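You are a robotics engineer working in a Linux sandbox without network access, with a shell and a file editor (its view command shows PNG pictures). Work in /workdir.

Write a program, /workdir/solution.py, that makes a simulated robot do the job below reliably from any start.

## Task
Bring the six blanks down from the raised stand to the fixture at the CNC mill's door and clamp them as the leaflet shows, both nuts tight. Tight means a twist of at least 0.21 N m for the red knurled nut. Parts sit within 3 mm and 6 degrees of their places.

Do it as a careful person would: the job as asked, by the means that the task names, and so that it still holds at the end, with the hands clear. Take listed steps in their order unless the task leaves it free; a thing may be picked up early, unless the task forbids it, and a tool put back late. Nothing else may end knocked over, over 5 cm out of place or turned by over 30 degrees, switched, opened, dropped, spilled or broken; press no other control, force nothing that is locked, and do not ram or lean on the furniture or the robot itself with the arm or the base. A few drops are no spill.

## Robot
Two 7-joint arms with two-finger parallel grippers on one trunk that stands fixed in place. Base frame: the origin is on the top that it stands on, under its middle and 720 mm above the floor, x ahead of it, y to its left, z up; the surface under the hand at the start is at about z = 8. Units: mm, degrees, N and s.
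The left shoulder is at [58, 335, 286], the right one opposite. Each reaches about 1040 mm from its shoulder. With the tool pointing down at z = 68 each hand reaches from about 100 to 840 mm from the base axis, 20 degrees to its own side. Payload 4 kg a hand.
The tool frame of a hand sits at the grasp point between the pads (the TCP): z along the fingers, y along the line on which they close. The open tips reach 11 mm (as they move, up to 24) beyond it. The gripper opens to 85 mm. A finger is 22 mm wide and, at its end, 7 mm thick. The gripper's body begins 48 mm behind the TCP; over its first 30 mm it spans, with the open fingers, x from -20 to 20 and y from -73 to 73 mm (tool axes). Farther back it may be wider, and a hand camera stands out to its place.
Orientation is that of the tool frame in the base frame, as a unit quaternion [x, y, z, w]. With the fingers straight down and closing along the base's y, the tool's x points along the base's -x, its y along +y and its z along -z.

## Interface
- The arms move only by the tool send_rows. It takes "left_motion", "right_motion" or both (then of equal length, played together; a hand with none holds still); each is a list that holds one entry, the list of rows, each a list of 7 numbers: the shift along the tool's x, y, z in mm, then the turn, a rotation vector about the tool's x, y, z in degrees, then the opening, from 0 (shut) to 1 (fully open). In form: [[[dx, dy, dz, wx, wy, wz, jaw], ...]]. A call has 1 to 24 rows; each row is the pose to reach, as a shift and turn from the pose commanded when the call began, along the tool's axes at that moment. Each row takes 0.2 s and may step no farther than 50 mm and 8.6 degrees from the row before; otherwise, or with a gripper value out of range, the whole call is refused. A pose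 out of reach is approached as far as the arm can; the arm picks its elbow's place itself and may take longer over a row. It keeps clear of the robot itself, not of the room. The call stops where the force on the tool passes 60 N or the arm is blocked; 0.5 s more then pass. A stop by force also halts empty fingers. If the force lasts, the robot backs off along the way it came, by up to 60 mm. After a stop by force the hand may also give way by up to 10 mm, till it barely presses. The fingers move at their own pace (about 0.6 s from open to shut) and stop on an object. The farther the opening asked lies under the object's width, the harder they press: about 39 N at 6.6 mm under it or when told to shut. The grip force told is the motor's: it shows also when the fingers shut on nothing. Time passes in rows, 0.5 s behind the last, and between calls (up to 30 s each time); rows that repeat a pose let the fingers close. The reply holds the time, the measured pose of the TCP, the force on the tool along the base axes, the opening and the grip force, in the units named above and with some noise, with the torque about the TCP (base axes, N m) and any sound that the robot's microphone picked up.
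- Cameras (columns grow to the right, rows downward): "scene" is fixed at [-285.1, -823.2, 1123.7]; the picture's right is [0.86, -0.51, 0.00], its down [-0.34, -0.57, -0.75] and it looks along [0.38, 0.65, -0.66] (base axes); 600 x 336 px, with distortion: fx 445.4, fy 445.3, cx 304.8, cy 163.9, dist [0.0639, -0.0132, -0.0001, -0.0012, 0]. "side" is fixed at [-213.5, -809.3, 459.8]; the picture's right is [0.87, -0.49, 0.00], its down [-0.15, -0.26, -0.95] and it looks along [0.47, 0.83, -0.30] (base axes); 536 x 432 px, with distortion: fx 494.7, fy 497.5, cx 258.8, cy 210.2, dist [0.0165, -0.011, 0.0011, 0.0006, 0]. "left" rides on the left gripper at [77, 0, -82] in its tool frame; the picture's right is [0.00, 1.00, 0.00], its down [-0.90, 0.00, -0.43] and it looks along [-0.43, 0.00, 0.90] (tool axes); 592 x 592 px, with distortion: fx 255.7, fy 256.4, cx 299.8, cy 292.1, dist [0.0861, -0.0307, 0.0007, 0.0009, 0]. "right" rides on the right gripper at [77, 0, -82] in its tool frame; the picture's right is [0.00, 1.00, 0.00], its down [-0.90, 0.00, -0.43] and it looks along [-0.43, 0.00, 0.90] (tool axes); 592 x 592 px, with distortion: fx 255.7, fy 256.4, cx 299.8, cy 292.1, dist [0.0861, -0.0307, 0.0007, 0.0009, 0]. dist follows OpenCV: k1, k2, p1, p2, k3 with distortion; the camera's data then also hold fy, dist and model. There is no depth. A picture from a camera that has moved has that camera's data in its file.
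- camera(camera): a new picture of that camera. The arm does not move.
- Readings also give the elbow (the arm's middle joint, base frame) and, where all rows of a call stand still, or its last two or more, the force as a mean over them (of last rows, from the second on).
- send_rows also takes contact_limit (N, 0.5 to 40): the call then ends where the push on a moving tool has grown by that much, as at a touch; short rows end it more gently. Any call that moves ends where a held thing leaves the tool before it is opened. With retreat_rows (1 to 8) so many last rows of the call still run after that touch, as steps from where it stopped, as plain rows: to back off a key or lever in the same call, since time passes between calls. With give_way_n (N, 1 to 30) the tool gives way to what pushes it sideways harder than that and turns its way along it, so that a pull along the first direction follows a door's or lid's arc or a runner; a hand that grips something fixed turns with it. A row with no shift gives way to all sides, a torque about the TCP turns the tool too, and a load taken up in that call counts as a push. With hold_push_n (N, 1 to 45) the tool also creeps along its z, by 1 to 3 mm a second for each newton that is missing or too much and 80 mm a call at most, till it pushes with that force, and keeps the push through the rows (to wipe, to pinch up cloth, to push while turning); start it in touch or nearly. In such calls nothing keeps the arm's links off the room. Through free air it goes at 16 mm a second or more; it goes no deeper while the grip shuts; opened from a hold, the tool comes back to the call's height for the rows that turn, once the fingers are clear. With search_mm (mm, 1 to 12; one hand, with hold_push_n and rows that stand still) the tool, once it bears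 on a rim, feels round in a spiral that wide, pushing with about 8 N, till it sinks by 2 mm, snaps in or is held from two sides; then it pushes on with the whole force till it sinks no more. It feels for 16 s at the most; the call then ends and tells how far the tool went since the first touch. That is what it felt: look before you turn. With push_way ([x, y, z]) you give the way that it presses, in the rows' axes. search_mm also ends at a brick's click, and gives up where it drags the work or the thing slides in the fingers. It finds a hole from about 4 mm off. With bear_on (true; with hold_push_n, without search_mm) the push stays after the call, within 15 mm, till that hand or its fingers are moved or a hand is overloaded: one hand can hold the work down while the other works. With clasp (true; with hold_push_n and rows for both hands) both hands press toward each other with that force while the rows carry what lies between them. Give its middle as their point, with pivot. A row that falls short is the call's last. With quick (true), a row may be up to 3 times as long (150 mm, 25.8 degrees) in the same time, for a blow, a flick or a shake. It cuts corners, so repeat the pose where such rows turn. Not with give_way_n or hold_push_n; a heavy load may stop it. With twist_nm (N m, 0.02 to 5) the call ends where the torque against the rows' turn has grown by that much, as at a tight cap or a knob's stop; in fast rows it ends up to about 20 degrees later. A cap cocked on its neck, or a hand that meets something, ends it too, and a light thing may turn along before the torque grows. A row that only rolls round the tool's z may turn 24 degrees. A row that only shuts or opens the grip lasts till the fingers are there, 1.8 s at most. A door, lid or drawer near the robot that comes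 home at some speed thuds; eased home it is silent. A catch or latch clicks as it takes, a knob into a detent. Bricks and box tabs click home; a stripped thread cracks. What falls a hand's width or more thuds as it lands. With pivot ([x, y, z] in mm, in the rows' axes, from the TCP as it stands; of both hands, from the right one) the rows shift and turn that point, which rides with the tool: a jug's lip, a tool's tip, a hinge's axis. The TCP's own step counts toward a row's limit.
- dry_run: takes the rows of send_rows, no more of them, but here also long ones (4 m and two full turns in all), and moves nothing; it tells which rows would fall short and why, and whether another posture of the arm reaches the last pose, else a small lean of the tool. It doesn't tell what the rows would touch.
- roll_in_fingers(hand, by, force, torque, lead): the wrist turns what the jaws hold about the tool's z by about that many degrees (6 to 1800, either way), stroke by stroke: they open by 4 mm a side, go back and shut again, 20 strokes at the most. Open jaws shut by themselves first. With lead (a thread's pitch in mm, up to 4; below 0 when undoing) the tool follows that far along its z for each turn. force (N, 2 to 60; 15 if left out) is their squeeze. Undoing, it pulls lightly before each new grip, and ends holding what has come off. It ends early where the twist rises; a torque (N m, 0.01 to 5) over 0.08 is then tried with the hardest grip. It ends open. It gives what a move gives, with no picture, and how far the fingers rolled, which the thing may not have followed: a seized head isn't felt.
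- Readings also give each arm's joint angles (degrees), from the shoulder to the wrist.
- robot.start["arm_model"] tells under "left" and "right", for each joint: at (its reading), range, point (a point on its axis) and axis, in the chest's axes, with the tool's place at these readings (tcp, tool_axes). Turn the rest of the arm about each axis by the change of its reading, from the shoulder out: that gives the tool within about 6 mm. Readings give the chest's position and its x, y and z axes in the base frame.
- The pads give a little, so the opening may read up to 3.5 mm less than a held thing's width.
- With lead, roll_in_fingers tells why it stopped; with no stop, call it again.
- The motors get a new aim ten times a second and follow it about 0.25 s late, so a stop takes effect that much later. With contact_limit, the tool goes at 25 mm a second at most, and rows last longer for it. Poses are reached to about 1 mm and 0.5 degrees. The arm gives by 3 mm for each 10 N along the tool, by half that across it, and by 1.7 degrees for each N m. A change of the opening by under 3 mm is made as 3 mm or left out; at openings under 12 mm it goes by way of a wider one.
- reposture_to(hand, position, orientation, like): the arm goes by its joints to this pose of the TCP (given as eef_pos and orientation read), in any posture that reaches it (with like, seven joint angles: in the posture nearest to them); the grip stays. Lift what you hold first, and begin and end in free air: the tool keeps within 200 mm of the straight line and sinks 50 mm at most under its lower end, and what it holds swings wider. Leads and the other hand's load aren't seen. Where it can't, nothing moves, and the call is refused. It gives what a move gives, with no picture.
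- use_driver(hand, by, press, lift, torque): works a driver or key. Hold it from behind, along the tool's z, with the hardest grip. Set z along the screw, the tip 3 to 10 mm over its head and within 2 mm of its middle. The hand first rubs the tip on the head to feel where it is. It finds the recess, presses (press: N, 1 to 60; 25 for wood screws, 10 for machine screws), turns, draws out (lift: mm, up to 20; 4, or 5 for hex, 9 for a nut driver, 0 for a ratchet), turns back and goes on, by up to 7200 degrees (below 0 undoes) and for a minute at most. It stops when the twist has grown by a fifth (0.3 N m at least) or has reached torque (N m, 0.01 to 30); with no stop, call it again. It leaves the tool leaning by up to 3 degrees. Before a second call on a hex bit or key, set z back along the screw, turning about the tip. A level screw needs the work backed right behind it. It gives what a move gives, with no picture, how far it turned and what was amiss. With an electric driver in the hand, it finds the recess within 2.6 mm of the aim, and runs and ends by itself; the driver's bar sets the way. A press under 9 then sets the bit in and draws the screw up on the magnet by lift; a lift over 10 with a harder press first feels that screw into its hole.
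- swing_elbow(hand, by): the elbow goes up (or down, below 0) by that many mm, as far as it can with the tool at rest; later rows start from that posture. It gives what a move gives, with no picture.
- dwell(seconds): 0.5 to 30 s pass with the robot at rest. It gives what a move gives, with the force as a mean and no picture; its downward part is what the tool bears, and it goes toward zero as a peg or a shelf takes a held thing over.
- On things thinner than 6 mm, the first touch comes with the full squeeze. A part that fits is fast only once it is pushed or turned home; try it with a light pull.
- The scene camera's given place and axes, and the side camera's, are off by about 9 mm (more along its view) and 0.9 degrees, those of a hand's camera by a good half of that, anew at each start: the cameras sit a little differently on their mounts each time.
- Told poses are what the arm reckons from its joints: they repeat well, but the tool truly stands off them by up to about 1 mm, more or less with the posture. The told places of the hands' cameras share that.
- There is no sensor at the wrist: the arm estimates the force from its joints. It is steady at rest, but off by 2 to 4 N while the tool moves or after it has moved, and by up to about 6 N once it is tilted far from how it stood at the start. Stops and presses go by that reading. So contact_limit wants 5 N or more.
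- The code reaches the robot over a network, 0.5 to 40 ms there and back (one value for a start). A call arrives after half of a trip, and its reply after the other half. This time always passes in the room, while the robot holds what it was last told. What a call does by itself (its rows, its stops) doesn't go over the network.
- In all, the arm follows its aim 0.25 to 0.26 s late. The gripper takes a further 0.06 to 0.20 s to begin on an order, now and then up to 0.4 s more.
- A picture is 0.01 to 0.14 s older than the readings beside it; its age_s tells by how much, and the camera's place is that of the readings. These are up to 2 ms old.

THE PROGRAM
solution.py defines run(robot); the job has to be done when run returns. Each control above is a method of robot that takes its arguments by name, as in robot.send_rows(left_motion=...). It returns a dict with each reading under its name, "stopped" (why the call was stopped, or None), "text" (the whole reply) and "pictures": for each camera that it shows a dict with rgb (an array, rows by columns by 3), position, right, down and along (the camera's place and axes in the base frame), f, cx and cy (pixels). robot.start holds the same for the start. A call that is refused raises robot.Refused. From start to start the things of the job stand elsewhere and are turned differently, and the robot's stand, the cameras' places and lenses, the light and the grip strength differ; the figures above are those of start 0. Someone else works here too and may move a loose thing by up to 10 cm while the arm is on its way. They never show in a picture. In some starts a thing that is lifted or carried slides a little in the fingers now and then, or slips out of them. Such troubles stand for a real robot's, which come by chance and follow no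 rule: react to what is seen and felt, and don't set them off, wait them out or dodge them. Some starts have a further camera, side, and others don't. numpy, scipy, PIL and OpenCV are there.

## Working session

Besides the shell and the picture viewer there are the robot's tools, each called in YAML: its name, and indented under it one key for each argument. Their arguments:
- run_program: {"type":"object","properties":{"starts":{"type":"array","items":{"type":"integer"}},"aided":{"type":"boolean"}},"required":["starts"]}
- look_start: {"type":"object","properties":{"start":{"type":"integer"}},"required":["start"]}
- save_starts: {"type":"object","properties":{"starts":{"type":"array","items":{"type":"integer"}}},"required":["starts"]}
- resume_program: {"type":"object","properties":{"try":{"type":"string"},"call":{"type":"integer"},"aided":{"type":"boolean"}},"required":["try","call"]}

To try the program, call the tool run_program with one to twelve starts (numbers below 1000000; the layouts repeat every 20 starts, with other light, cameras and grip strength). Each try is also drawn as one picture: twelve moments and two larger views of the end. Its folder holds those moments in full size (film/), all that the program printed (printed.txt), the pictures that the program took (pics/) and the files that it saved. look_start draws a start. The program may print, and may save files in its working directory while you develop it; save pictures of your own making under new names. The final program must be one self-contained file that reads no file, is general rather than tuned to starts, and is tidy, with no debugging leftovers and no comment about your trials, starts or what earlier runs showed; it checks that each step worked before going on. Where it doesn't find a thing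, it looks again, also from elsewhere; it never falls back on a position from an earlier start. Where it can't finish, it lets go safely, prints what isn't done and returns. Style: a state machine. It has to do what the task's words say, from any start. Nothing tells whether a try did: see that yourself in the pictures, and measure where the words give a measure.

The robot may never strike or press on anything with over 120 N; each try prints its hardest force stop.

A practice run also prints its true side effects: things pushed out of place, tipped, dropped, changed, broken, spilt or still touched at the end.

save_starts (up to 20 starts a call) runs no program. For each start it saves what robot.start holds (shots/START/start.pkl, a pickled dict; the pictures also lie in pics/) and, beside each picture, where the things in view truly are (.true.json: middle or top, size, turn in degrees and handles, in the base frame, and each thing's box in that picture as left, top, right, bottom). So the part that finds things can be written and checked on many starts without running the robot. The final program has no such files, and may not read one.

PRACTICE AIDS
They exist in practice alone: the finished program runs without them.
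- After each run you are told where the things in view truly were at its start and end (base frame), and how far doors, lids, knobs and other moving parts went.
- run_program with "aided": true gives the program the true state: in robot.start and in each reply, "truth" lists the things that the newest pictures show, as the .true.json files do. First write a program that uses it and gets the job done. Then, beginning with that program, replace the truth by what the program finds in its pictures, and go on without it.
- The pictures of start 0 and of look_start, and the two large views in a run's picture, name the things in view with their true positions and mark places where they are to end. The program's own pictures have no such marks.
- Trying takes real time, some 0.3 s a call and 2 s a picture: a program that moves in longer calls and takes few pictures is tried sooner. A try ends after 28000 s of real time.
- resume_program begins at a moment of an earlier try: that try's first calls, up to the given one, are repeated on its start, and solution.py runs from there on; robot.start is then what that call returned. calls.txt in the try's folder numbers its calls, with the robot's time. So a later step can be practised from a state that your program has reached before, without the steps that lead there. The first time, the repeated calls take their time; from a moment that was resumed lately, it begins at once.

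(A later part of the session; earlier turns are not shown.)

run_program:
  starts: [63,64,65,66,67,68,69,70,71,72]

```text
start 63: the program ran to its end; ended at 970 s after 490 calls; force stops 0; side effects: none; picture: runs/028_start63/film.png
truly, at the start (base frame, mm): steel flange blank middle [204.0, 693.0, 111.0], turned -90.0 degrees; steel flange blank middle [204.0, 557.0, 111.0], turned -90.0 degrees; steel flange blank middle [276.0, 625.0, 111.0], turned -90.0 degrees; brass flange blank middle [204.0, 625.0, 111.0], turned -90.0 degrees; brass flange blank middle [276.0, 693.0, 111.0], turned -90.0 degrees; brass flange blank middle [276.0, 557.0, 111.0], turned -90.0 degrees; bell clamp middle [262.0, 184.0, 20.0], turned 23.0 degrees; bell clamp middle [151.0, 14.0, 20.0], turned -157.0 degrees; red knurled nut middle [79.0, 165.0, 10.0], turned 52.0 degrees; red knurled nut middle [153.0, 104.0, 10.0], turned -88.0 degrees; bench mill door middle [409.0, 648.0, 229.0], slid to 305.0 (shut 0.0, open 305.0); leaflet middle [461.0, -185.0, 133.0], turned -102.0 degrees
truly, at the end (base frame, mm): steel flange blank middle [195.0, 447.0, 78.0], turned -98.0 degrees; steel flange blank middle [249.0, 416.0, 78.0], turned -115.0 degrees; steel flange blank middle [195.0, 385.0, 78.0], turned -158.0 degrees; brass flange blank middle [249.0, 284.0, 78.0], turned -100.0 degrees; brass flange blank middle [195.0, 253.0, 78.0], turned 15.0 degrees; brass flange blank middle [195.0, 316.0, 78.0], turned 40.0 degrees; bell clamp middle [213.0, 417.0, 93.0], turned 78.0 degrees; bell clamp middle [213.0, 285.0, 93.0], turned -131.0 degrees; red knurled nut middle [213.0, 284.0, 123.0], turned 12.0 degrees; red knurled nut middle [213.0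, 416.0, 123.0], turned -130.0 degrees; leaflet middle [461.0, -185.0, 133.0], turned -102.0 degrees
truly, parts that move: bench mill door slides from 0 (shut) to 305 (open) mm: 305 at the start, 305 to 305 on the way, 305 at the end
The knurled nut over the steel blanks bears 0.25 N m.
The knurled nut over the brass blanks bears 0.36 N m.
The fixture is loaded and both nuts are tight.

start 64: the program ran to its end; ended at 919 s after 456 calls; force stops 0; side effects: none; picture: runs/028_start64/film.png
truly, at the start (base frame, mm): steel flange blank middle [204.0, 593.0, 111.0], turned -90.0 degrees; steel flange blank middle [204.0, 457.0, 111.0], turned -90.0 degrees; steel flange blank middle [276.0, 525.0, 111.0], turned -90.0 degrees; brass flange blank middle [204.0, 525.0, 111.0], turned -90.0 degrees; brass flange blank middle [276.0, 593.0, 111.0], turned -90.0 degrees; brass flange blank middle [276.0, 457.0, 111.0], turned -90.0 degrees; bell clamp middle [220.0, 62.0, 20.0], turned 114.0 degrees; bell clamp middle [165.0, -106.0, 20.0], turned 70.0 degrees; red knurled nut middle [156.0, 39.0, 10.0], turned 18.0 degrees; red knurled nut middle [167.0, -20.0, 10.0], turned -109.0 degrees; bench mill door middle [409.0, 548.0, 229.0], slid to 305.0 (shut 0.0, open 305.0)
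truly, at the end (base frame, mm): steel flange blank middle [195.0, 347.0, 78.0], turned -145.0 degrees; steel flange blank middle [195.0, 285.0, 78.0], turned -81.0 degrees; steel flange blank middle [249.0, 316.0, 78.0], turned -135.0 degrees; brass flange blank middle [195.0, 215.0, 78.0], turned -60.0 degrees; brass flange blank middle [195.0, 152.0, 78.0], turned -21.0 degrees; brass flange blank middle [249.0, 184.0, 78.0], turned -160.0 degrees; bell clamp middle [212.0, 316.0, 93.0], turned 114.0 degrees; bell clamp middle [213.0, 184.0, 93.0], turned 67.0 degrees; red knurled nut middle [213.0, 184.0, 123.0], turned -29.0 degrees; red knurled nut middle [213.0, 316.0, 123.0], turned -160.0 degrees; leaflet middle [458.0, -269.0, 133.0], turned -100.0 degrees
truly, parts that move: bench mill door slides from 0 (shut) to 305 (open) mm: 305 at the start, 305 to 305 on the way, 305 at the end
APPROACH: the knurled nut is not as it was last seen
The knurled nut over the steel blanks bears 0.24 N m.
APPROACH: the knurled nut is not as it was last seen
The knurled nut over the brass blanks bears 0.24 N m.
The fixture is loaded and both nuts are tight.

start 65: the program ran to its end; ended at 911 s after 451 calls; force stops 0; side effects: none; picture: runs/028_start65/film.png
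truly, at the start (base frame, mm): steel flange blank middle [204.0, 643.0, 111.0], turned -90.0 degrees; steel flange blank middle [204.0, 507.0, 111.0], turned -90.0 degrees; steel flange blank middle [276.0, 575.0, 111.0], turned -90.0 degrees; brass flange blank middle [204.0, 575.0, 111.0], turned -90.0 degrees; brass flange blank middle [276.0, 643.0, 111.0], turned -90.0 degrees; brass flange blank middle [276.0, 507.0, 111.0], turned -90.0 degrees; bell clamp middle [361.0, 107.0, 20.0], turned 173.0 degrees; bell clamp middle [200.0, -41.0, 20.0], turned 174.0 degrees; red knurled nut middle [247.0, 79.0, 10.0], turned 114.0 degrees; red knurled nut middle [140.0, 92.0, 10.0], turned 52.0 degrees; bench mill door middle [409.0, 598.0, 229.0], slid to 305.0 (shut 0.0, open 305.0); leaflet middle [532.0, -234.0, 133.0], turned -103.0 degrees
truly, at the end (base frame, mm): steel flange blank middle [195.0, 397.0, 78.0], turned -120.0 degrees; steel flange blank middle [249.0, 366.0, 78.0], turned -115.0 degrees; steel flange blank middle [195.0, 334.0, 78.0], turned -155.0 degrees; brass flange blank middle [195.0, 265.0, 78.0], turned -155.0 degrees; brass flange blank middle [195.0, 203.0, 78.0], turned 0.0 degrees; brass flange blank middle [249.0, 234.0, 78.0], turned -155.0 degrees; bell clamp middle [214.0, 234.0, 93.0], turned -157.0 degrees; bell clamp middle [214.0, 366.0, 93.0], turned 174.0 degrees; red knurled nut middle [213.0, 234.0, 123.0], turned 84.0 degrees; red knurled nut middle [213.0, 366.0, 123.0], turned 11.0 degrees; leaflet middle [532.0, -234.0, 133.0], turned -103.0 degrees
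truly, parts that move: bench mill door slides from 0 (shut) to 305 (open) mm: 305 at the start, 305 to 305 on the way, 305 at the end
The knurled nut over the steel blanks bears 0.27 N m.
The knurled nut over the brass blanks bears 0.25 N m.
The fixture is loaded and both nuts are tight.

start 66: the program ran to its end; ended at 961 s after 484 calls; force stops 0; side effects: none; picture: runs/028_start66/film.png
truly, at the start (base frame, mm): steel flange blank middle [204.0, 693.0, 111.0], turned -90.0 degrees; steel flange blank middle [204.0, 557.0, 111.0], turned -90.0 degrees; steel flange blank middle [276.0, 625.0, 111.0], turned -90.0 degrees; brass flange blank middle [204.0, 625.0, 111.0], turned -90.0 degrees; brass flange blank middle [276.0, 693.0, 111.0], turned -90.0 degrees; brass flange blank middle [276.0, 557.0, 111.0], turned -90.0 degrees; bell clamp middle [378.0, 181.0, 20.0], turned -88.0 degrees; bell clamp middle [227.0, 93.0, 20.0], turned 44.0 degrees; red knurled nut middle [16.0, 236.0, 10.0], turned 8.0 degrees; red knurled nut middle [82.0, 147.0, 10.0], turned 171.0 degrees; bench mill door middle [408.0, 648.0, 229.0], slid to 305.0 (shut 0.0, open 305.0); leaflet middle [483.0, -185.0, 133.0], turned -103.0 degrees
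truly, at the end (base frame, mm): steel flange blank middle [249.0, 416.0, 78.0], turned -145.0 degrees; steel flange blank middle [195.0, 447.0, 78.0], turned -95.0 degrees; steel flange blank middle [195.0, 385.0, 78.0], turned -156.0 degrees; brass flange blank middle [249.0, 284.0, 78.0], turned -95.0 degrees; brass flange blank middle [195.0, 253.0, 78.0], turned 14.0 degrees; brass flange blank middle [195.0, 316.0, 78.0], turned -56.0 degrees; bell clamp middle [213.0, 285.0, 93.0], turned 15.0 degrees; bell clamp middle [213.0, 417.0, 93.0], turned 115.0 degrees; red knurled nut middle [213.0, 284.0, 123.0], turned -22.0 degrees; red knurled nut middle [213.0, 416.0, 123.0], turned 128.0 degrees; leaflet middle [483.0, -185.0, 133.0], turned -103.0 degrees
truly, parts that move: bench mill door slides from 0 (shut) to 305 (open) mm: 305 at the start, 305 to 305 on the way, 305 at the end
The knurled nut over the steel blanks bears 0.30 N m.
The knurled nut over the brass blanks bears 0.31 N m.
The fixture is loaded and both nuts are tight.

start 67: the program ran to its end; ended at 911 s after 449 calls; force stops 0; side effects: none; picture: runs/028_start67/film.png
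truly, at the start (base frame, mm): steel flange blank middle [204.0, 643.0, 111.0], turned -90.0 degrees; steel flange blank middle [204.0, 507.0, 111.0], turned -90.0 degrees; steel flange blank middle [276.0, 575.0, 111.0], turned -90.0 degrees; brass flange blank middle [204.0, 575.0, 111.0], turned -90.0 degrees; brass flange blank middle [276.0, 643.0, 111.0], turned -90.0 degrees; brass flange blank middle [276.0, 507.0, 111.0], turned -90.0 degrees; bell clamp middle [364.0, 94.0, 20.0], turned -86.0 degrees; bell clamp middle [266.0, 11.0, 20.0], turned 17.0 degrees; red knurled nut middle [205.0, 143.0, 10.0], turned 46.0 degrees; red knurled nut middle [92.0, 92.0, 10.0], turned -177.0 degrees; bench mill door middle [408.0, 598.0, 229.0], slid to 305.0 (shut 0.0, open 305.0)
truly, at the end (base frame, mm): steel flange blank middle [249.0, 366.0, 78.0], turned -135.0 degrees; steel flange blank middle [195.0, 397.0, 78.0], turned -115.0 degrees; steel flange blank middle [194.0, 335.0, 78.0], turned -155.0 degrees; brass flange blank middle [249.0, 235.0, 78.0], turned -100.0 degrees; brass flange blank middle [195.0, 203.0, 78.0], turned 0.0 degrees; brass flange blank middle [195.0, 266.0, 78.0], turned -65.0 degrees; bell clamp middle [213.0, 235.0, 93.0], turned -55.0 degrees; bell clamp middle [213.0, 367.0, 93.0], turned 113.0 degrees; red knurled nut middle [213.0, 234.0, 123.0], turned 38.0 degrees; red knurled nut middle [213.0, 366.0, 123.0], turned 135.0 degrees; leaflet middle [474.0, -235.0, 133.0], turned -101.0 degrees
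truly, parts that move: bench mill door slides from 0 (shut) to 305 (open) mm: 305 at the start, 305 to 305 on the way, 305 at the end
The knurled nut over the steel blanks bears 0.21 N m.
The knurled nut over the brass blanks bears 0.22 N m.
The fixture is loaded and both nuts are tight.

start 68: the program ran to its end; ended at 1007 s after 498 calls; force stops 0; side effects: none; picture: runs/028_start68/film.png
truly, at the start (base frame, mm): steel flange blank middle [204.0, 693.0, 111.0], turned -90.0 degrees; steel flange blank middle [204.0, 557.0, 111.0], turned -90.0 degrees; steel flange blank middle [276.0, 625.0, 111.0], turned -90.0 degrees; brass flange blank middle [204.0, 625.0, 111.0], turned -90.0 degrees; brass flange blank middle [276.0, 693.0, 111.0], turned -90.0 degrees; brass flange blank middle [276.0, 557.0, 111.0], turned -90.0 degrees; bell clamp middle [379.0, 162.0, 20.0], turned -30.0 degrees; bell clamp middle [282.0, 66.0, 20.0], turned -50.0 degrees; red knurled nut middle [271.0, 173.0, 10.0], turned -48.0 degrees; red knurled nut middle [185.0, 115.0, 10.0], turned 135.0 degrees; bench mill door middle [409.0, 648.0, 229.0], slid to 305.0 (shut 0.0, open 305.0); leaflet middle [468.0, -189.0, 133.0], turned -102.0 degrees
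truly, at the end (base frame, mm): steel flange blank middle [195.0, 448.0, 78.0], turned -94.0 degrees; steel flange blank middle [249.0, 416.0, 78.0], turned -115.0 degrees; steel flange blank middle [195.0, 385.0, 78.0], turned -155.0 degrees; brass flange blank middle [249.0, 284.0, 78.0], turned -100.0 degrees; brass flange blank middle [195.0, 253.0, 78.0], turned 10.0 degrees; brass flange blank middle [195.0, 315.0, 78.0], turned 40.0 degrees; bell clamp middle [213.0, 285.0, 93.0], turned 96.0 degrees; bell clamp middle [214.0, 416.0, 93.0], turned 20.0 degrees; red knurled nut middle [213.0, 284.0, 123.0], turned -61.0 degrees; red knurled nut middle [213.0, 416.0, 123.0], turned 101.0 degrees; leaflet middle [468.0, -189.0, 133.0], turned -102.0 degrees
truly, parts that move: bench mill door slides from 0 (shut) to 305 (open) mm: 305 at the start, 305 to 305 on the way, 305 at the end
The knurled nut over the steel blanks bears 0.22 N m.
The knurled nut over the brass blanks bears 0.25 N m.
The fixture is loaded and both nuts are tight.

start 69: the program ran to its end; ended at 961 s after 500 calls; force stops 0; side effects: none; picture: runs/028_start69/film.png
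truly, at the start (base frame, mm): steel flange blank middle [204.0, 693.0, 111.0], turned -90.0 degrees; steel flange blank middle [204.0, 557.0, 111.0], turned -90.0 degrees; steel flange blank middle [276.0, 625.0, 111.0], turned -90.0 degrees; brass flange blank middle [204.0, 625.0, 111.0], turned -90.0 degrees; brass flange blank middle [276.0, 693.0, 111.0], turned -90.0 degrees; brass flange blank middle [276.0, 557.0, 111.0], turned -90.0 degrees; bell clamp middle [169.0, 29.0, 20.0], turned -5.0 degrees; bell clamp middle [379.0, 8.0, 20.0], turned 58.0 degrees; red knurled nut middle [164.0, 161.0, 10.0], turned -139.0 degrees; red knurled nut middle [24.0, 83.0, 10.0], turned -100.0 degrees; bench mill door middle [409.0, 648.0, 229.0], slid to 305.0 (shut 0.0, open 305.0)
truly, at the end (base frame, mm): steel flange blank middle [249.0, 416.0, 78.0], turned -145.0 degrees; steel flange blank middle [195.0, 447.0, 78.0], turned -95.0 degrees; steel flange blank middle [195.0, 385.0, 78.0], turned -155.0 degrees; brass flange blank middle [249.0, 284.0, 78.0], turned -100.0 degrees; brass flange blank middle [195.0, 253.0, 78.0], turned 10.0 degrees; brass flange blank middle [195.0, 316.0, 78.0], turned -60.0 degrees; bell clamp middle [213.0, 416.0, 93.0], turned 70.0 degrees; bell clamp middle [213.0, 285.0, 93.0], turned 98.0 degrees; red knurled nut middle [213.0, 416.0, 123.0], turned -175.0 degrees; red knurled nut middle [213.0, 284.0, 123.0], turned -174.0 degrees; leaflet middle [563.0, -184.0, 133.0], turned -100.0 degrees
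truly, parts that move: bench mill door slides from 0 (shut) to 305 (open) mm: 305 at the start, 305 to 305 on the way, 305 at the end
The knurled nut over the steel blanks bears 0.26 N m.
The knurled nut over the brass blanks bears 0.24 N m.
The fixture is loaded and both nuts are tight.

start 70: the program ran to its end; ended at 998 s after 504 calls; force stops 0; side effects: none; picture: runs/028_start70/film.png
truly, at the start (base frame, mm): steel flange blank middle [204.0, 693.0, 111.0], turned -90.0 degrees; steel flange blank middle [204.0, 557.0, 111.0], turned -90.0 degrees; steel flange blank middle [276.0, 625.0, 111.0], turned -90.0 degrees; brass flange blank middle [204.0, 625.0, 111.0], turned -90.0 degrees; brass flange blank middle [276.0, 693.0, 111.0], turned -90.0 degrees; brass flange blank middle [276.0, 557.0, 111.0], turned -90.0 degrees; bell clamp middle [180.0, 173.0, 20.0], turned -75.0 degrees; bell clamp middle [274.0, 140.0, 20.0], turned 34.0 degrees; red knurled nut middle [14.0, 256.0, 10.0], turned -84.0 degrees; red knurled nut middle [68.0, 228.0, 10.0], turned 108.0 degrees; bench mill door middle [409.0, 648.0, 229.0], slid to 305.0 (shut 0.0, open 305.0); leaflet middle [552.0, -169.0, 133.0], turned -96.0 degrees
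truly, at the end (base frame, mm): steel flange blank middle [195.0, 448.0, 78.0], turned -95.0 degrees; steel flange blank middle [249.0, 416.0, 78.0], turned -115.0 degrees; steel flange blank middle [195.0, 385.0, 78.0], turned -155.0 degrees; brass flange blank middle [249.0, 284.0, 78.0], turned -100.0 degrees; brass flange blank middle [195.0, 253.0, 78.0], turned 15.0 degrees; brass flange blank middle [195.0, 315.0, 78.0], turned 39.0 degrees; bell clamp middle [213.0, 284.0, 93.0], turned -40.0 degrees; bell clamp middle [213.0, 417.0, 93.0], turned 89.0 degrees; red knurled nut middle [213.0, 284.0, 123.0], turned -43.0 degrees; red knurled nut middle [213.0, 416.0, 123.0], turned 44.0 degrees; leaflet middle [552.0, -169.0, 133.0], turned -96.0 degrees
truly, parts that move: bench mill door slides from 0 (shut) to 305 (open) mm: 305 at the start, 305 to 305 on the way, 305 at the end
The knurled nut over the steel blanks bears 0.31 N m.
The knurled nut over the brass blanks bears 0.31 N m.
The fixture is loaded and both nuts are tight.

start 71: the program ran to its end; ended at 899 s after 426 calls; force stops 0; side effects: none; picture: runs/028_start71/film.png
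truly, at the start (base frame, mm): steel flange blank middle [204.0, 593.0, 111.0], turned -90.0 degrees; steel flange blank middle [204.0, 457.0, 111.0], turned -90.0 degrees; steel flange blank middle [276.0, 525.0, 111.0], turned -90.0 degrees; brass flange blank middle [204.0, 525.0, 111.0], turned -90.0 degrees; brass flange blank middle [276.0, 593.0, 111.0], turned -90.0 degrees; brass flange blank middle [276.0, 457.0, 111.0], turned -90.0 degrees; bell clamp middle [184.0, 32.0, 20.0], turned -137.0 degrees; bell clamp middle [156.0, -83.0, 20.0], turned 177.0 degrees; red knurled nut middle [25.0, 163.0, 10.0], turned 94.0 degrees; red knurled nut middle [214.0, -115.0, 10.0], turned -5.0 degrees; bench mill door middle [408.0, 548.0, 229.0], slid to 305.0 (shut 0.0, open 305.0)
truly, at the end (base frame, mm): steel flange blank middle [194.0, 347.0, 78.0], turned -140.0 degrees; steel flange blank middle [194.0, 285.0, 78.0], turned -75.0 degrees; steel flange blank middle [249.0, 316.0, 78.0], turned -135.0 degrees; brass flange blank middle [195.0, 215.0, 78.0], turned -154.0 degrees; brass flange blank middle [195.0, 153.0, 78.0], turned -20.0 degrees; brass flange blank middle [249.0, 184.0, 78.0], turned -145.0 degrees; bell clamp middle [213.0, 317.0, 93.0], turned -138.0 degrees; bell clamp middle [213.0, 184.0, 93.0], turned 177.0 degrees; red knurled nut middle [213.0, 316.0, 123.0], turned 51.0 degrees; red knurled nut middle [213.0, 184.0, 123.0], turned -46.0 degrees; leaflet middle [449.0, -274.0, 133.0], turned -103.0 degrees
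truly, parts that move: bench mill door slides from 0 (shut) to 305 (open) mm: 305 at the start, 305 to 305 on the way, 305 at the end
The knurled nut over the steel blanks bears 0.29 N m.
The knurled nut over the brass blanks bears 0.23 N m.
The fixture is loaded and both nuts are tight.

start 72: the program ran to its end; ended at 906 s after 431 calls; force stops 0; side effects: none; picture: runs/028_start72/film.png
truly, at the start (base frame, mm): steel flange blank middle [204.0, 593.0, 111.0], turned -90.0 degrees; steel flange blank middle [204.0, 457.0, 111.0], turned -90.0 degrees; steel flange blank middle [276.0, 525.0, 111.0], turned -90.0 degrees; brass flange blank middle [204.0, 525.0, 111.0], turned -90.0 degrees; brass flange blank middle [276.0, 593.0, 111.0], turned -90.0 degrees; brass flange blank middle [276.0, 457.0, 111.0], turned -90.0 degrees; bell clamp middle [131.0, 85.0, 20.0], turned 87.0 degrees; bell clamp middle [287.0, -134.0, 20.0], turned -155.0 degrees; red knurled nut middle [190.0, 27.0, 10.0], turned 77.0 degrees; red knurled nut middle [189.0, -45.0, 10.0], turned 9.0 degrees; bench mill door middle [408.0, 548.0, 229.0], slid to 305.0 (shut 0.0, open 305.0)
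truly, at the end (base frame, mm): steel flange blank middle [195.0, 347.0, 78.0], turned -145.0 degrees; steel flange blank middle [194.0, 285.0, 78.0], turned -75.0 degrees; steel flange blank middle [249.0, 316.0, 78.0], turned -135.0 degrees; brass flange blank middle [194.0, 215.0, 78.0], turned -155.0 degrees; brass flange blank middle [195.0, 153.0, 78.0], turned -19.0 degrees; brass flange blank middle [249.0, 184.0, 78.0], turned -145.0 degrees; bell clamp middle [212.0, 184.0, 93.0], turned 87.0 degrees; bell clamp middle [213.0, 317.0, 93.0], turned -155.0 degrees; red knurled nut middle [213.0, 316.0, 123.0], turned 48.0 degrees; red knurled nut middle [213.0, 184.0, 123.0], turned -28.0 degrees; leaflet middle [549.0, -284.0, 133.0], turned -102.0 degrees
truly, parts that move: bench mill door slides from 0 (shut) to 305 (open) mm: 305 at the start, 305 to 305 on the way, 305 at the end
The knurled nut over the steel blanks bears 0.28 N m.
The knurled nut over the brass blanks bears 0.21 N m.
The fixture is loaded and both nuts are tight.
```

```bash
cd /workdir && cp -r src src_028 && for f in 5 6 7 8; do echo "--- ex$f"; tail -n 22 dev/ex$f.py | cut -c1-190; done; for r in 007_start16 008_start16 017_start43 018_start43; do echo == $r; tail -n 14 runs/$r/printed.txt | cut -c1-170; done; cat runs/028_start67/pics/*_right.json | head -c 600; ls runs/028_start67 runs/028_start67/pics | head -20
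```

```text
--- ex5
        R.move(jaw=0,hold=1); R.snap('grip'); tr('nut')
        R.go([*c,160],psi,t,gz=16)
        R.go([213,200,160],psi,t,gz=16)
        R.go([*p,160],-50,t,gz=16); 
        rows=[]
        for a in range(-60,-190,-10):
            Rr=att(a,t); rows.append([*map(float,R.cR.T@(np.array([*p,160])-Rr[:,2]*16-R.cp)),*map(float,Rot.from_matrix(R.cR.T@Rr).as_rotvec(degrees=True)),0])
        d=robot.dry_run(right_motion=[rows]); print({k:v for k,v in d.items() if k!='truth'})
        d=robot.dry_run(right_motion=[rows[:2]]); print({k:v for k,v in d.items() if k!='truth'})
        psi=-50
        R.go([*p,142],psi,t,gz=16,hold=1); R.snap('over'); tr('nut')
        R.go([*p,133],psi,t,gz=16,step=2,hold=2); R.snap('in'); tr('nut')
        z=133
        for k in range(34):
            z-=1.25*80/360
            R.go([*p,z],-130,t,gz=16,astep=8.2,hold=2)
            tz=R.T[2]
            if k<3 or k%4==0 or k>24: R.snap('s'); tr('nut')
            R.move(jaw=38/85)
            R.go([*p,z],-50,t,gz=16,astep=8.2)
            R.move(jaw=0)
    finally: dump()
--- ex6
    p=np.array([213.3,416.3]); t=20; z=127.3
    def yaw(): return np.degrees(np.arctan2(-R.R[0,1],R.R[1,1]))
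    def q(tag,f):
        with contextlib.redirect_stdout(io.StringIO()): r=f()
        R.read(r)
        if r['stopped']: R.cp,R.cR=R.p.copy(),R.R.copy()
        n=[(x['yaw'],x['centre'][2]) for x in r.get('truth',[]) if 'nut' in x['name'] and x['centre'][1]>400]
        print(tag,r['t'],round(yaw(),1),R.T,R.F,R.width,r['right_grip_force'],n,(r['stopped'] or '')[:75],[l for l in r['text'].split('\n') if not l.startswith(('t:','left','right','chest','
    R.snap('x')
    for a in range(-46,-100,-3):
        q('step',lambda:R.go([*p,z],a,t,gz=16,jaw=0))
    q('dwell',lambda:robot.dwell(seconds=1)); q('dwell',lambda:robot.dwell(seconds=1))
    for tw in (0.25,0.35,0.45,0.55,0.7):
        q('open',lambda:R.move(jaw=38/85))
        q('back',lambda:R.go([*p,z],-55,t,gz=16))
        q('shut',lambda:R.move(jaw=0))
        q(f'tw{tw}',lambda:R.go([*p,z],-100,t,gz=16,astep=2,twist_nm=tw))
    q('open',lambda:R.move(jaw=38/85))
    for tw in (0.1,0.15,0.2,0.25,0.3):
        q('back',lambda:R.go([*p,z],-55,t,gz=16))
        q(f'air{tw}',lambda:R.go([*p,z],-120,t,gz=16,astep=3,twist_nm=tw))
    R.snap('x');tr('nut')
--- ex7
    rng=np.random.default_rng(0)
    jaw(OPEN); P('nut',nut())
    for thr in (0.03,0.06,0.1,0.15):
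        res=[]
        for k in range(6):
            back(y0-rng.uniform(0,4)); res.append(stroke(8,1,OPEN,twist_nm=thr))
        P('free',thr,res)
    for thr in (0.22,0.27,0.32,0.37):
        res=[]
        for k in range(6):
            back(y0-5*k); jaw(0); s=stroke(8,1,0,twist_nm=thr); t=tz(); w=S['r']['right_width']; jaw(OPEN); res.append((*s,round(tz()-t,2),w))
        P('shut',thr,res)
    P('nut',nut())
    for a in (1,2,4):
        res=[]
        for k in range(6):
            back(y0-5*k); jaw(0); s=stroke(a,1,0); t=tz(); w=S['r']['right_width']; jaw(OPEN); res.append((*s,round(tz()-t,2),w))
        P('wind',a,res)
    P('nut',nut())
    for tq in (0.25,0.3,0.35,0.4,0.5):
        S['r']=r=robot.roll_in_fingers(hand='right',by=40,force=60,torque=tq,lead=0.01)
        P('roll',tq,r['t'],r['right_joint angles'],[l for l in r['text'].split('\n') if not l.startswith(('t:','left_','right_','chest'))],nut())
--- ex8
    OPEN=38/85
    y0=yaw()+18
    def back(to):
        d=yaw()-to; n=int(abs(d)/8)+1
        rows([[0,0,0,0,0,d*(i+1)/n,OPEN] for i in range(n)]+[[0,0,0,0,0,d,OPEN]])
    def jaw(j): rows([[0,0,0,0,0,0,j]]*2)
    def stroke(a,pace,j,**k):
        n=max(int(round(a/pace)),1); t0=tz(); ya=yaw()
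        r=rows([[0,0,0,0,0,a*(i+1)/n,j] for i in range(n)]+[[0,0,0,0,0,a,j]],**k)
        m=re.search(r'row (\d+)',r['stopped'] or '')
        return (int(m.group(1)) if m else 0, round(ya-yaw(),1), round(t0-tz(),2))
    def nut():
        r=robot.camera(camera='right'); return [(t['centre'],t['yaw']) for t in r['truth'] if 'nut' in t['name'] and t['centre'][1]<350]
    rng=np.random.default_rng(0)
    jaw(OPEN); P('nut',nut())
    back(y0-20)
    for a in [-2]*12+[2]*22:
        ta=tz(); jaw(0); tb=tz(); rows([[0,0,0,0,0,a/2,0],[0,0,0,0,0,a,0],[0,0,0,0,0,a,0]]); t=tz(); w=S['r']['right_width']; jaw(OPEN)
        P(a,'hand',round(yaw(),1),'shut',round(tb-ta,2),'held',round(t-tz(),2),w,nut())
    for k in range(14):
        back(y0-(7*k)%30); ta=tz(); jaw(0); tb=tz(); a=4; rows([[0,0,0,0,0,a/2,0],[0,0,0,0,0,a,0]]); t=tz(); w=S['r']['right_width']; jaw(OPEN)
        P('sweep',(7*k)%30,'hand',round(yaw(),1),'shut',round(tb-ta,2),'held',round(t-tz(),2),w,nut())
== 007_start16
right t=665.7 n=10 p=[214.5 411.5 140.7] err=[-2.02 -0.31  1.55] ea=[ 0.14 -0.23  4.58] F=[-0.4  0.2  0.9] T=[ 0.01 -0.13 -0.19] w=38.1 g=0.1 q=[ 65.4  70.2 -33.3  24.1  
right t=666.8 n=1 p=[216.  412.6 141.9] err=[-0.52  0.79  2.75] ea=[ 0.27 -0.39  4.28] F=[ 1.   4.1 -0.7] T=[ 0.24 -0.16 -0.34] w=29.7 g=20.5 q=[ 65.4  70.2 -33.2  23.7  
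right t=669.8 n=12 p=[208.5 410.2 141.5] err=[-0.98 -1.61  2.63] ea=[ 0.28 -0.21  4.54] F=[ 0.5 -4.2  0.7] T=[ 0.22 -0.23  0.07] w=30.0 g=21.1 q=[ 81.5  57.4  -2.6  47.5 
      TRUTH red knurled nut [213.0, 416.0, 123.0] -156.0 0
      TRUTH red knurled nut [213.0, 284.0, 123.0] 44.0 0
right t=671.2 n=1 p=[207.5 410.8 141.3] err=[-1.98 -1.01  2.43] ea=[ 0.28 -0.21  4.54] F=[-1.5 -1.6  0.3] T=[ 0.23 -0.23  0.  ] w=38.1 g=0.1 q=[ 81.6  57.6  -2.5  47.2  1
right t=674.0 n=10 p=[214.3 410.7 140.5] err=[-2.22 -1.11  1.63] ea=[ 0.25 -0.    4.55] F=[-1.2 -0.8 -0.2] T=[ 0.15 -0.36 -0.29] w=38.1 g=0.1 q=[ 65.2  69.9 -32.9  24.9  
right t=674.9 n=1 p=[216.4 412.4 141.3] err=[-0.12  0.59  2.43] ea=[ 0.49 -0.24  4.38] F=[ 0.7  0.6 -0.5] T=[ 0.19 -0.41 -0.27] w=29.7 g=20.7 q=[ 65.2  70.  -32.9  24.5  
right t=677.9 n=12 p=[208.7 410.3 141.3] err=[-0.78 -1.51  2.71] ea=[ 0.2  -0.39  4.76] F=[ 1.  -2.2  0.4] T=[ 0.22 -0.25  0.07] w=30.0 g=20.7 q=[ 81.1  57.6  -3.9  47.4 
      TRUTH red knurled nut [213.0, 416.0, 123.0] -156.0 0
      TRUTH red knurled nut [213.0, 284.0, 123.0] 44.0 0
right t=679.3 n=1 p=[207.3 410.6 140.8] err=[-2.18 -1.21  2.21] ea=[0.21 0.11 4.83] F=[-2.  -0.2  0.5] T=[-0.05 -0.28 -0.15] w=38.1 g=0.0 q=[ 80.9  57.7  -4.2  47.1  14.9
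right t=682.1 n=10 p=[214.4 411.1 139.8] err=[-2.12 -0.71  1.21] ea=[0.22 0.11 4.83] F=[-2.2 -0.2 -0.7] T=[ 0.28 -0.28 -0.19] w=38.1 g=0.0 q=[ 65.1  70.4 -34.2  24.1  15.
right t=683.2 n=1 p=[216.5 412.3 141.3] err=[-0.02  0.49  2.71] ea=[ 0.45 -0.1   4.51] F=[-0.4  4.4 -0.3] T=[ 0.19 -0.32 -0.29] w=29.7 g=21.3 q=[ 65.2  70.3 -34.1  23.9  
== 008_start16
tw0.7 680.8 -99.8 [ 0.04  0.03 -0.11] [-1.7 -0.6 -1.6] 30.0 21.0 [(-155.0, 123.0)]  []
open 681.7 -99.8 [ 0.06 -0.09 -0.24] [-0.8 -0.3 -1. ] 38.1 0.1 [(-155.0, 123.0)]  []
back 683.8 -54.8 [ 0.05 -0.23 -0.19] [-0.7 -0.2  0.2] 38.1 0.0 [(-155.0, 123.0)]  []
air0.1 687.0 -90.9 [ 0.   -0.38 -0.14] [-2.   0.4  0. ] 38.1 0.0 [(-155.0, 123.0)] stopped in row 14 (right hand): the torque grew by the amount asked; the co []
back 688.8 -55.2 [-0.1  -0.3  -0.25] [-1.2  1.   0.9] 38.1 0.0 [(-155.0, 123.0)]  []
air0.15 691.7 -80.9 [ 0.23 -0.38 -0.15] [-1.2 -1.4  0.8] 38.1 0.1 [(-155.0, 123.0)] stopped in row 10 (right hand): the torque grew by the amount asked; the co []
back 693.0 -54.8 [-0.13 -0.17 -0.09] [-1.4  0.5 -0.1] 38.1 0.0 [(-155.0, 123.0)]  []
air0.2 698.0 -120.0 [-0.04 -0.19 -0.1 ] [-0.8  1.5 -1.3] 38.1 0.0 [(-155.0, 123.0)]  []
back 700.5 -54.9 [ 0.17 -0.22 -0.26] [-0.8 -0.5  0.1] 38.1 0.1 [(-155.0, 123.0)]  []
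air0.25 706.6 -120.0 [ 0.12 -0.39 -0.17] [-1.6 -0.5  0.1] 38.1 0.1 [(-155.0, 123.0)]  []
back 709.1 -54.8 [-0.06  0.03 -0.09] [-0.2 -0.3 -0.7] 38.1 0.1 [(-155.0, 123.0)]  []
air0.3 714.1 -119.9 [ 0.19 -0.36 -0.07] [-1.6 -0.4 -0.3] 38.1 0.0 [(-155.0, 123.0)]  []
      TRUTH red knurled nut [213.0, 416.0, 123.0] -155.0 0
      TRUTH red knurled nut [213.0, 284.0, 123.0] 44.0 0
== 017_start43
== 018_start43
{"position": [292.3, 70.6, 505.4], "right": [-0.0007, 1.0, 0.0029], "down": [0.9026, -0.0006, 0.4305], "along": [0.4305, 0.0029, -0.9026], "f": 255.7, "cx": 299.8, "cy": 292.1, "fy": 256.4, "dist": [0.0861, -0.0307, 0.0007, 0.0009, 0], "model": "radial", "age_s": 0.038}{"position": [148.6, 105.1, 376.1], "right": [0.0026, 1.0, 0.0013], "down": [0.9011, -0.0029, 0.4336], "along": [0.4336, 0.0, -0.9011], "f": 255.7, "cx": 299.8, "cy": 292.1, "fy": 256.4, "dist": [0.0861, -0.0307, 0.0007, 0.0009, 0], "model": "radial", "age_s": 0.033}{"position": [193.5, 218.8, 308.5], "right": [0.765, 0.644, 0.0runs/028_start67:
calls.txt
film
film.png
pics
printed.txt
solution.py

runs/028_start67/pics:
000_left.json
000_left.png
000_right.json
000_right.png
000_scene.json
000_scene.png
000_side.json
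000_side.png
001_left.json
001_left.png
007_left.json
```

View /workdir/runs/028_start67/film.png

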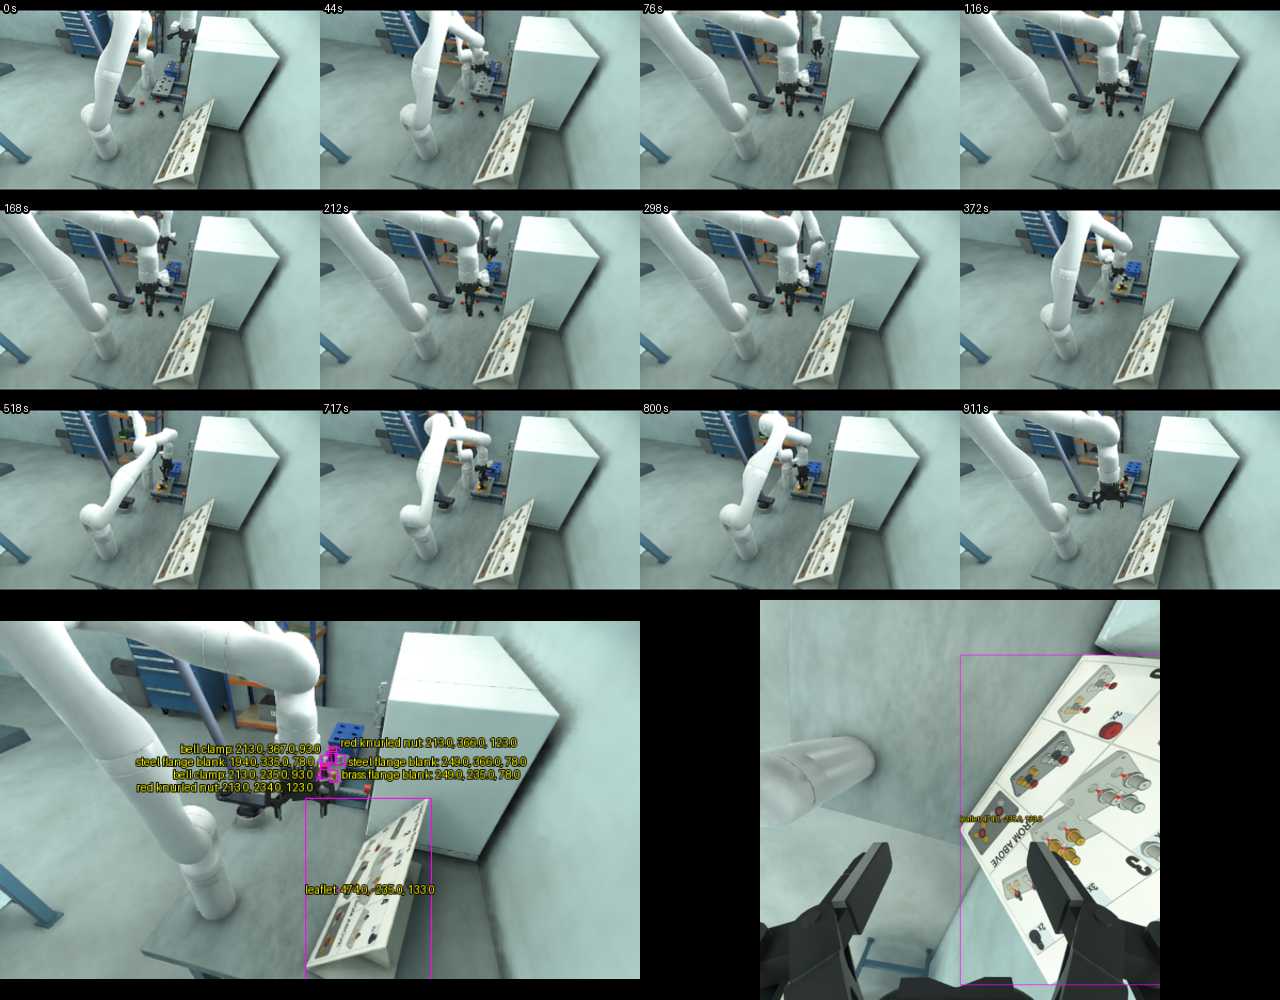

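```bash
cd /workdir && ls runs/018_start43 runs/017_start43 | head -20; for f in runs/017_start43/*.txt runs/018_start43/*.txt; do case $f in *calls.txt|*printed.txt) ;; *) echo == $f; cut -c1-330 $f | head -60;; esac; done
```

```text
runs/017_start43:
calls.txt
exp.txt
film
film.png
pics
printed.txt
solution.py

runs/018_start43:
calls.txt
exp.txt
film
film.png
pics
printed.txt
solution.py
== runs/017_start43/exp.txt
nut [([213.0, 284.0, 123.0], 24.0)]
free 0.03 [(3, np.float64(1.2), -0.05), (4, np.float64(2.1), 0.02), (5, np.float64(3.1), -0.05), (0, np.float64(7.9), 0.25), (3, np.float64(0.8), 0.01), (5, np.float64(2.8), -0.11)]
free 0.06 [(0, np.float64(8.3), 0.36), (3, np.float64(0.9), -0.07), (0, np.float64(8.0), 0.06), (3, np.float64(1.4), -0.13), (3, np.float64(2.0), -0.1), (4, np.float64(3.5), -0.05)]
free 0.1 [(0, np.float64(8.2), -0.07), (0, np.float64(8.0), 0.01), (5, np.float64(3.3), -0.2), (0, np.float64(8.0), -0.07), (5, np.float64(4.3), -0.13), (0, np.float64(7.6), -0.02)]
free 0.15 [(0, np.float64(7.7), -0.12), (0, np.float64(7.7), -0.02), (0, np.float64(7.7), 0.1), (0, np.float64(8.1), 0.0), (0, np.float64(7.9), 0.05), (0, np.float64(8.0), -0.07)]
shut 0.22 [(3, np.float64(2.1), -0.08, 0.07, 30.0), (0, np.float64(7.9), -0.2, -0.06, 29.2), (7, np.float64(5.9), -0.04, -0.03, 28.9), (3, np.float64(0.9), 0.1, 0.28, 28.9), (3, np.float64(0.2), 0.05, -0.02, 29.2), (2, np.float64(0.5), -0.01, -0.08, 29.6)]
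shut 0.27 [(0, np.float64(8.1), -0.1, 0.15, 29.6), (6, np.float64(5.3), 0.18, 0.24, 29.6), (0, np.float64(7.6), -0.19, -0.22, 29.2), (4, np.float64(2.4), 0.06, 0.1, 28.9), (3, np.float64(0.2), 0.03, -0.03, 29.2), (0, np.float64(7.8), -0.05, -0.13, 30.0)]
shut 0.32 [(0, np.float64(8.0), -0.07, -0.08, 29.6), (0, np.float64(7.9), -0.12, 0.04, 29.2), (0, np.float64(7.6), -0.13, -0.29, 28.9), (7, np.float64(4.4), 0.22, 0.15, 29.2), (3, np.float64(0.4), 0.06, 0.04, 29.2), (0, np.float64(7.8), -0.05, -0.12, 30.0)]
shut 0.37 [(0, np.float64(7.8), 0.24, -0.02, 30.0), (0, np.float64(7.8), 0.21, 0.01, 29.6), (7, np.float64(5.7), -0.32, 0.09, 29.2), (0, np.float64(7.4), -0.2, -0.25, 29.2), (0, np.float64(8.0), -0.22, -0.15, 29.6), (0, np.float64(7.5), 0.0, -0.2, 30.0)]
nut [([213.0, 284.0, 123.0], 21.0)]
wind 1 [(0, np.float64(0.7), -0.06, -0.13, 30.0), (0, np.float64(0.7), -0.22, -0.12, 30.0), (0, np.float64(0.3), -0.14, -0.04, 29.6), (0, np.float64(0.9), -0.08, 0.01, 29.2), (0, np.float64(0.6), -0.35, -0.29, 29.2), (0, np.float64(0.6), -0.19, -0.25, 29.6)]
wind 2 [(0, np.float64(1.3), -0.11, -0.25, 30.0), (0, np.float64(1.9), 0.05, -0.13, 30.0), (0, np.float64(1.9), -0.14, 0.02, 29.6), (0, np.float64(1.8), 0.13, 0.06, 29.2), (0, np.float64(1.3), -0.27, -0.24, 29.2), (0, np.float64(1.8), -0.16, -0.1, 29.6)]
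wind 4 [(0, np.float64(3.8), -0.01, -0.08, 30.0), (0, np.float64(4.1), -0.05, -0.07, 30.0), (0, np.float64(3.9), -0.16, -0.03, 29.6), (0, np.float64(3.2), -0.22, -0.22, 29.2), (0, np.float64(3.6), -0.38, -0.36, 29.2), (0, np.float64(3.7), -0.36, -0.27, 29.6)]
nut [([213.0, 284.0, 123.0], 20.0)]
roll 0.25 1410.7 [76.5, 52.8, 1.9, 53.5, -2.0, 74.3, -41.2] ['fingers rolled: 21.0', 'strokes: 2', 'stopped: the twist at the wrist rose to the torque asked for'] [([213.0, 284.0, 123.0], 19.0)]
roll 0.3 1423.4 [76.5, 52.7, 2.2, 53.6, -2.3, 74.2, -43.1] ['fingers rolled: 1.0', 'strokes: 2', 'stopped: the twist at the wrist rose to the torque asked for'] [([213.0, 284.0, 123.0], 19.0)]
roll 0.35 1429.8 [79.1, 52.6, 8.6, 54.1, -7.5, 74.3, -80.4] ['fingers rolled: 40.0', 'strokes: 1'] [([213.0, 284.0, 123.0], 19.0)]
roll 0.4 1436.1 [81.7, 52.9, 15.1, 54.2, -13.1, 74.8, -117.3] ['fingers rolled: 40.0', 'strokes: 1'] [([213.0, 284.0, 123.0], 19.0)]
roll 0.5 1450.7 [85.1, 53.2, 23.4, 55.0, -19.6, 75.1, -152.9] ['fingers rolled: 40.0', 'strokes: 2'] [([213.0, 284.0, 123.0], 19.0)]
== runs/018_start43/exp.txt
nut [([213.0, 284.0, 123.0], 24.0)]
-2 hand 246.8 shut 0.1 held -0.1 29.2 [([213.0, 284.0, 123.0], 24.0)]
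-2 hand 249.1 shut 0.1 held -0.2 28.9 [([213.0, 284.0, 123.0], 24.0)]
-2 hand 250.8 shut 0.12 held -0.26 29.2 [([213.0, 284.0, 123.0], 24.0)]
-2 hand 253.0 shut -0.03 held -0.3 29.2 [([213.0, 284.0, 123.0], 25.0)]
-2 hand 255.2 shut -0.02 held -0.31 29.6 [([213.0, 284.0, 123.0], 25.0)]
-2 hand 256.9 shut -0.01 held -0.16 29.6 [([213.0, 284.0, 123.0], 25.0)]
-2 hand 258.9 shut -0.03 held -0.14 29.6 [([213.0, 284.0, 123.0], 26.0)]
-2 hand 261.0 shut -0.08 held -0.18 29.6 [([213.0, 284.0, 123.0], 26.0)]
-2 hand 263.2 shut 0.05 held -0.16 30.0 [([213.0, 284.0, 123.0], 26.0)]
-2 hand 264.9 shut -0.1 held -0.13 30.0 [([213.0, 284.0, 123.0], 26.0)]
-2 hand 266.8 shut 0.1 held -0.13 30.0 [([213.0, 284.0, 123.0], 26.0)]
-2 hand 268.9 shut 0.04 held -0.06 30.0 [([213.0, 284.0, 123.0], 26.0)]
2 hand 267.0 shut 0.05 held 0.15 30.0 [([213.0, 284.0, 123.0], 26.0)]
2 hand 264.7 shut -0.08 held 0.14 30.0 [([213.0, 284.0, 123.0], 26.0)]
2 hand 262.7 shut 0.07 held 0.14 30.0 [([213.0, 284.0, 123.0], 26.0)]
2 hand 261.1 shut -0.04 held 0.07 29.6 [([213.0, 284.0, 123.0], 26.0)]
2 hand 259.1 shut 0.04 held 0.08 29.6 [([213.0, 284.0, 123.0], 26.0)]
2 hand 257.2 shut -0.03 held 0.06 29.6 [([213.0, 284.0, 123.0], 26.0)]
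2 hand 254.9 shut -0.02 held -0.08 29.2 [([213.0, 284.0, 123.0], 26.0)]
2 hand 253.0 shut -0.11 held 0.18 29.2 [([213.0, 284.0, 123.0], 26.0)]
2 hand 250.8 shut -0.1 held 0.25 28.9 [([213.0, 284.0, 123.0], 26.0)]
2 hand 249.1 shut -0.06 held 0.27 29.2 [([213.0, 284.0, 123.0], 26.0)]
2 hand 246.7 shut 0.14 held 0.31 29.2 [([213.0, 284.0, 123.0], 26.0)]
2 hand 244.9 shut 0.09 held 0.24 29.6 [([213.0, 284.0, 123.0], 26.0)]
2 hand 243.0 shut 0.0 held 0.19 29.6 [([213.0, 284.0, 123.0], 25.0)]
2 hand 241.0 shut 0.08 held 0.26 29.6 [([213.0, 284.0, 123.0], 25.0)]
2 hand 238.9 shut 0.01 held 0.17 30.0 [([213.0, 284.0, 123.0], 25.0)]
2 hand 237.1 shut 0.0 held 0.18 30.0 [([213.0, 284.0, 123.0], 25.0)]
2 hand 234.8 shut -0.08 held 0.14 30.0 [([213.0, 284.0, 123.0], 25.0)]
2 hand 232.8 shut 0.07 held 0.13 30.0 [([213.0, 284.0, 123.0], 25.0)]
2 hand 231.1 shut 0.05 held 0.12 30.0 [([213.0, 284.0, 123.0], 25.0)]
2 hand 229.0 shut 0.08 held 0.04 29.6 [([213.0, 284.0, 123.0], 25.0)]
2 hand 227.1 shut 0.08 held 0.03 29.6 [([213.0, 284.0, 123.0], 25.0)]
2 hand 225.0 shut -0.08 held -0.01 29.6 [([213.0, 284.0, 123.0], 25.0)]
sweep 0 hand 260.9 shut -0.01 held 0.13 30.0 [([213.0, 284.0, 123.0], 25.0)]
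sweep 7 hand 253.7 shut -0.1 held -0.02 29.2 [([213.0, 284.0, 123.0], 25.0)]
sweep 14 hand 246.7 shut -0.09 held 0.27 29.2 [([213.0, 284.0, 123.0], 25.0)]
sweep 21 hand 240.1 shut 0.11 held 0.24 29.6 [([213.0, 284.0, 123.0], 25.0)]
sweep 28 hand 233.2 shut -0.01 held 0.12 30.0 [([213.0, 284.0, 123.0], 25.0)]
sweep 5 hand 255.7 shut -0.06 held 0.08 29.6 [([213.0, 284.0, 123.0], 25.0)]
sweep 12 hand 248.9 shut 0.05 held 0.26 28.9 [([213.0, 284.0, 123.0], 25.0)]
sweep 19 hand 241.8 shut 0.09 held 0.25 29.6 [([213.0, 284.0, 123.0], 24.0)]
sweep 26 hand 235.0 shut 0.01 held 0.18 30.0 [([213.0, 284.0, 123.0], 24.0)]
sweep 3 hand 257.7 shut 0.1 held 0.07 29.6 [([213.0, 284.0, 123.0], 24.0)]
sweep 10 hand 250.8 shut -0.08 held 0.16 29.2 [([213.0, 284.0, 123.0], 24.0)]
sweep 17 hand 244.3 shut 0.06 held 0.21 29.6 [([213.0, 284.0, 123.0], 24.0)]
sweep 24 hand 236.6 shut -0.04 held 0.18 30.0 [([213.0, 284.0, 123.0], 24.0)]
sweep 1 hand 260.1 shut -0.09 held 0.09 30.0 [([213.0, 284.0, 123.0], 24.0)]
```

```bash
cd /workdir && awk '/^== RUN_DOWN/{n++} n==2' runs/026_start111/debug.txt | awk 'NR==1{print; split($4,a,"="); c=a[2]; next} /^  [0-9]|PIC/{c++} {print c, substr($0,1,100)}' | sed -n '1p;38,56p'
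```

```text
== RUN_DOWN t=697.2 call=358 wall=977 knurled nut over the brass blanks
395   832.2 r [213.3 183.6 128.3 -30.4  -0.3] w29.7 g44.1 F[-1.3  2.9 -0.4] Tz-0.07 q[75 39  2 82 -1 59 
396   836.7 r [212.2 184.4 127.7 179.7   0.1] w29.3 g44.0 F[-0.3  4.6 -0.4] Tz0.14 q[ 96  43  40  82 -29
397   838.3 r [212.2 184.4 127.7 179.5   0.1] w38.1 g0.1 F[-0.3  0.7 -0.3] Tz0.1 q[ 96  43  40  82 -29  
398   843.4 r [214.5 183.1 128.3 -29.7  -0.3] w29.3 g43.3 F[1.1 4.5 0.6] Tz-0.07 q[74 39  1 82  0 59 78]
399   848.7 r [ 210.9  184.2  127.8 -179.5   -0.1] w29.3 g43.8 F[-2.6  6.3  0.9] Tz0.04 q[ 95  43  40  8
400   850.3 r [ 210.9  184.2  127.8 -179.8   -0.1] w38.1 g0.0 F[1.  0.3 2.3] Tz0.01 q[ 95  43  39  82 -2
401   855.6 r [216.7 181.7 129.  -30.1  -0.1] w29.3 g43.6 F[2.  3.5 0.8] Tz-0.05 q[73 39  0 82  0 59 77]
402   860.4 r [ 208.5  182.7  128.5 -160.8   -0.3] w29.3 g43.8 F[1.4 1.6 1.1] Tz-0.16 q[ 93  42  34  83 
403   861.3 r [ 208.5  182.6  128.4 -160.3   -0.3] w38.1 g0.0 F[ 2.6 -1.1  1.6] Tz-0.03 q[ 93  42  34  8
404   866.1 r [213.9 183.6 127.6 -30.1  -0.3] w29.7 g44.1 F[ 0.  -1.  -0.7] Tz0.02 q[73 39  0 81  1 60 7
405   867.7 r [212.9 184.1 127.8 -55.9   0.1] w28.8 g43.7 F[0.7 1.7 0.4] Tz-0.21 q[78 39  7 82 -5 60 55]
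406   868.6 r [212.9 184.  127.8 -55.4   0.1] w38.1 g0.1 F[ 0.7 -0.1  1.2] Tz-0.06 q[77 39  7 82 -5 60 5
407   871.0 r [212.9 184.2 127.9 -29.4  -0.1] w29.3 g43.8 F[1.5 2.2 2.7] Tz-0.01 q[73 39  0 81  0 60 77]
408   871.8 r [213.1 184.1 127.9 -30.9  -0.1] w29.3 g43.8 F[-0.3 -0.4  0.3] Tz-0.36 q[73 39 -1 81  1 60 
409   872.7 r [213.  184.1 127.9 -30.3  -0.1] w38.1 g0.3 F[-0.5  1.1  0.3] Tz-0.1 q[73 39 -1 81  1 60 76
410   874.5 r [213.1 184.1 128.  -29.7  -0.1] w28.8 g43.8 F[ 2.5  4.8 -0.4] Tz0.0 q[73 39 -1 81  1 59 76
411   875.3 r [213.  184.1 128.  -30.6  -0.1] w28.8 g43.6 F[0.3 1.8 1.7] Tz-0.18 q[73 39 -1 82  1 59 75]
412   876.8 r [212.8 184.5 127.9 -30.2  -0.1] w38.1 g0.0 F[ 0.   0.5 -0.9] Tz-0.05 q[73 39 -1 81  1 60 7
413   878.3 r [213.6 183.8 128.2 -30.2  -0.1] w28.8 g44.0 F[-1.3  3.3  0.8] Tz-0.12 q[72 39 -1 81  1 60 
```

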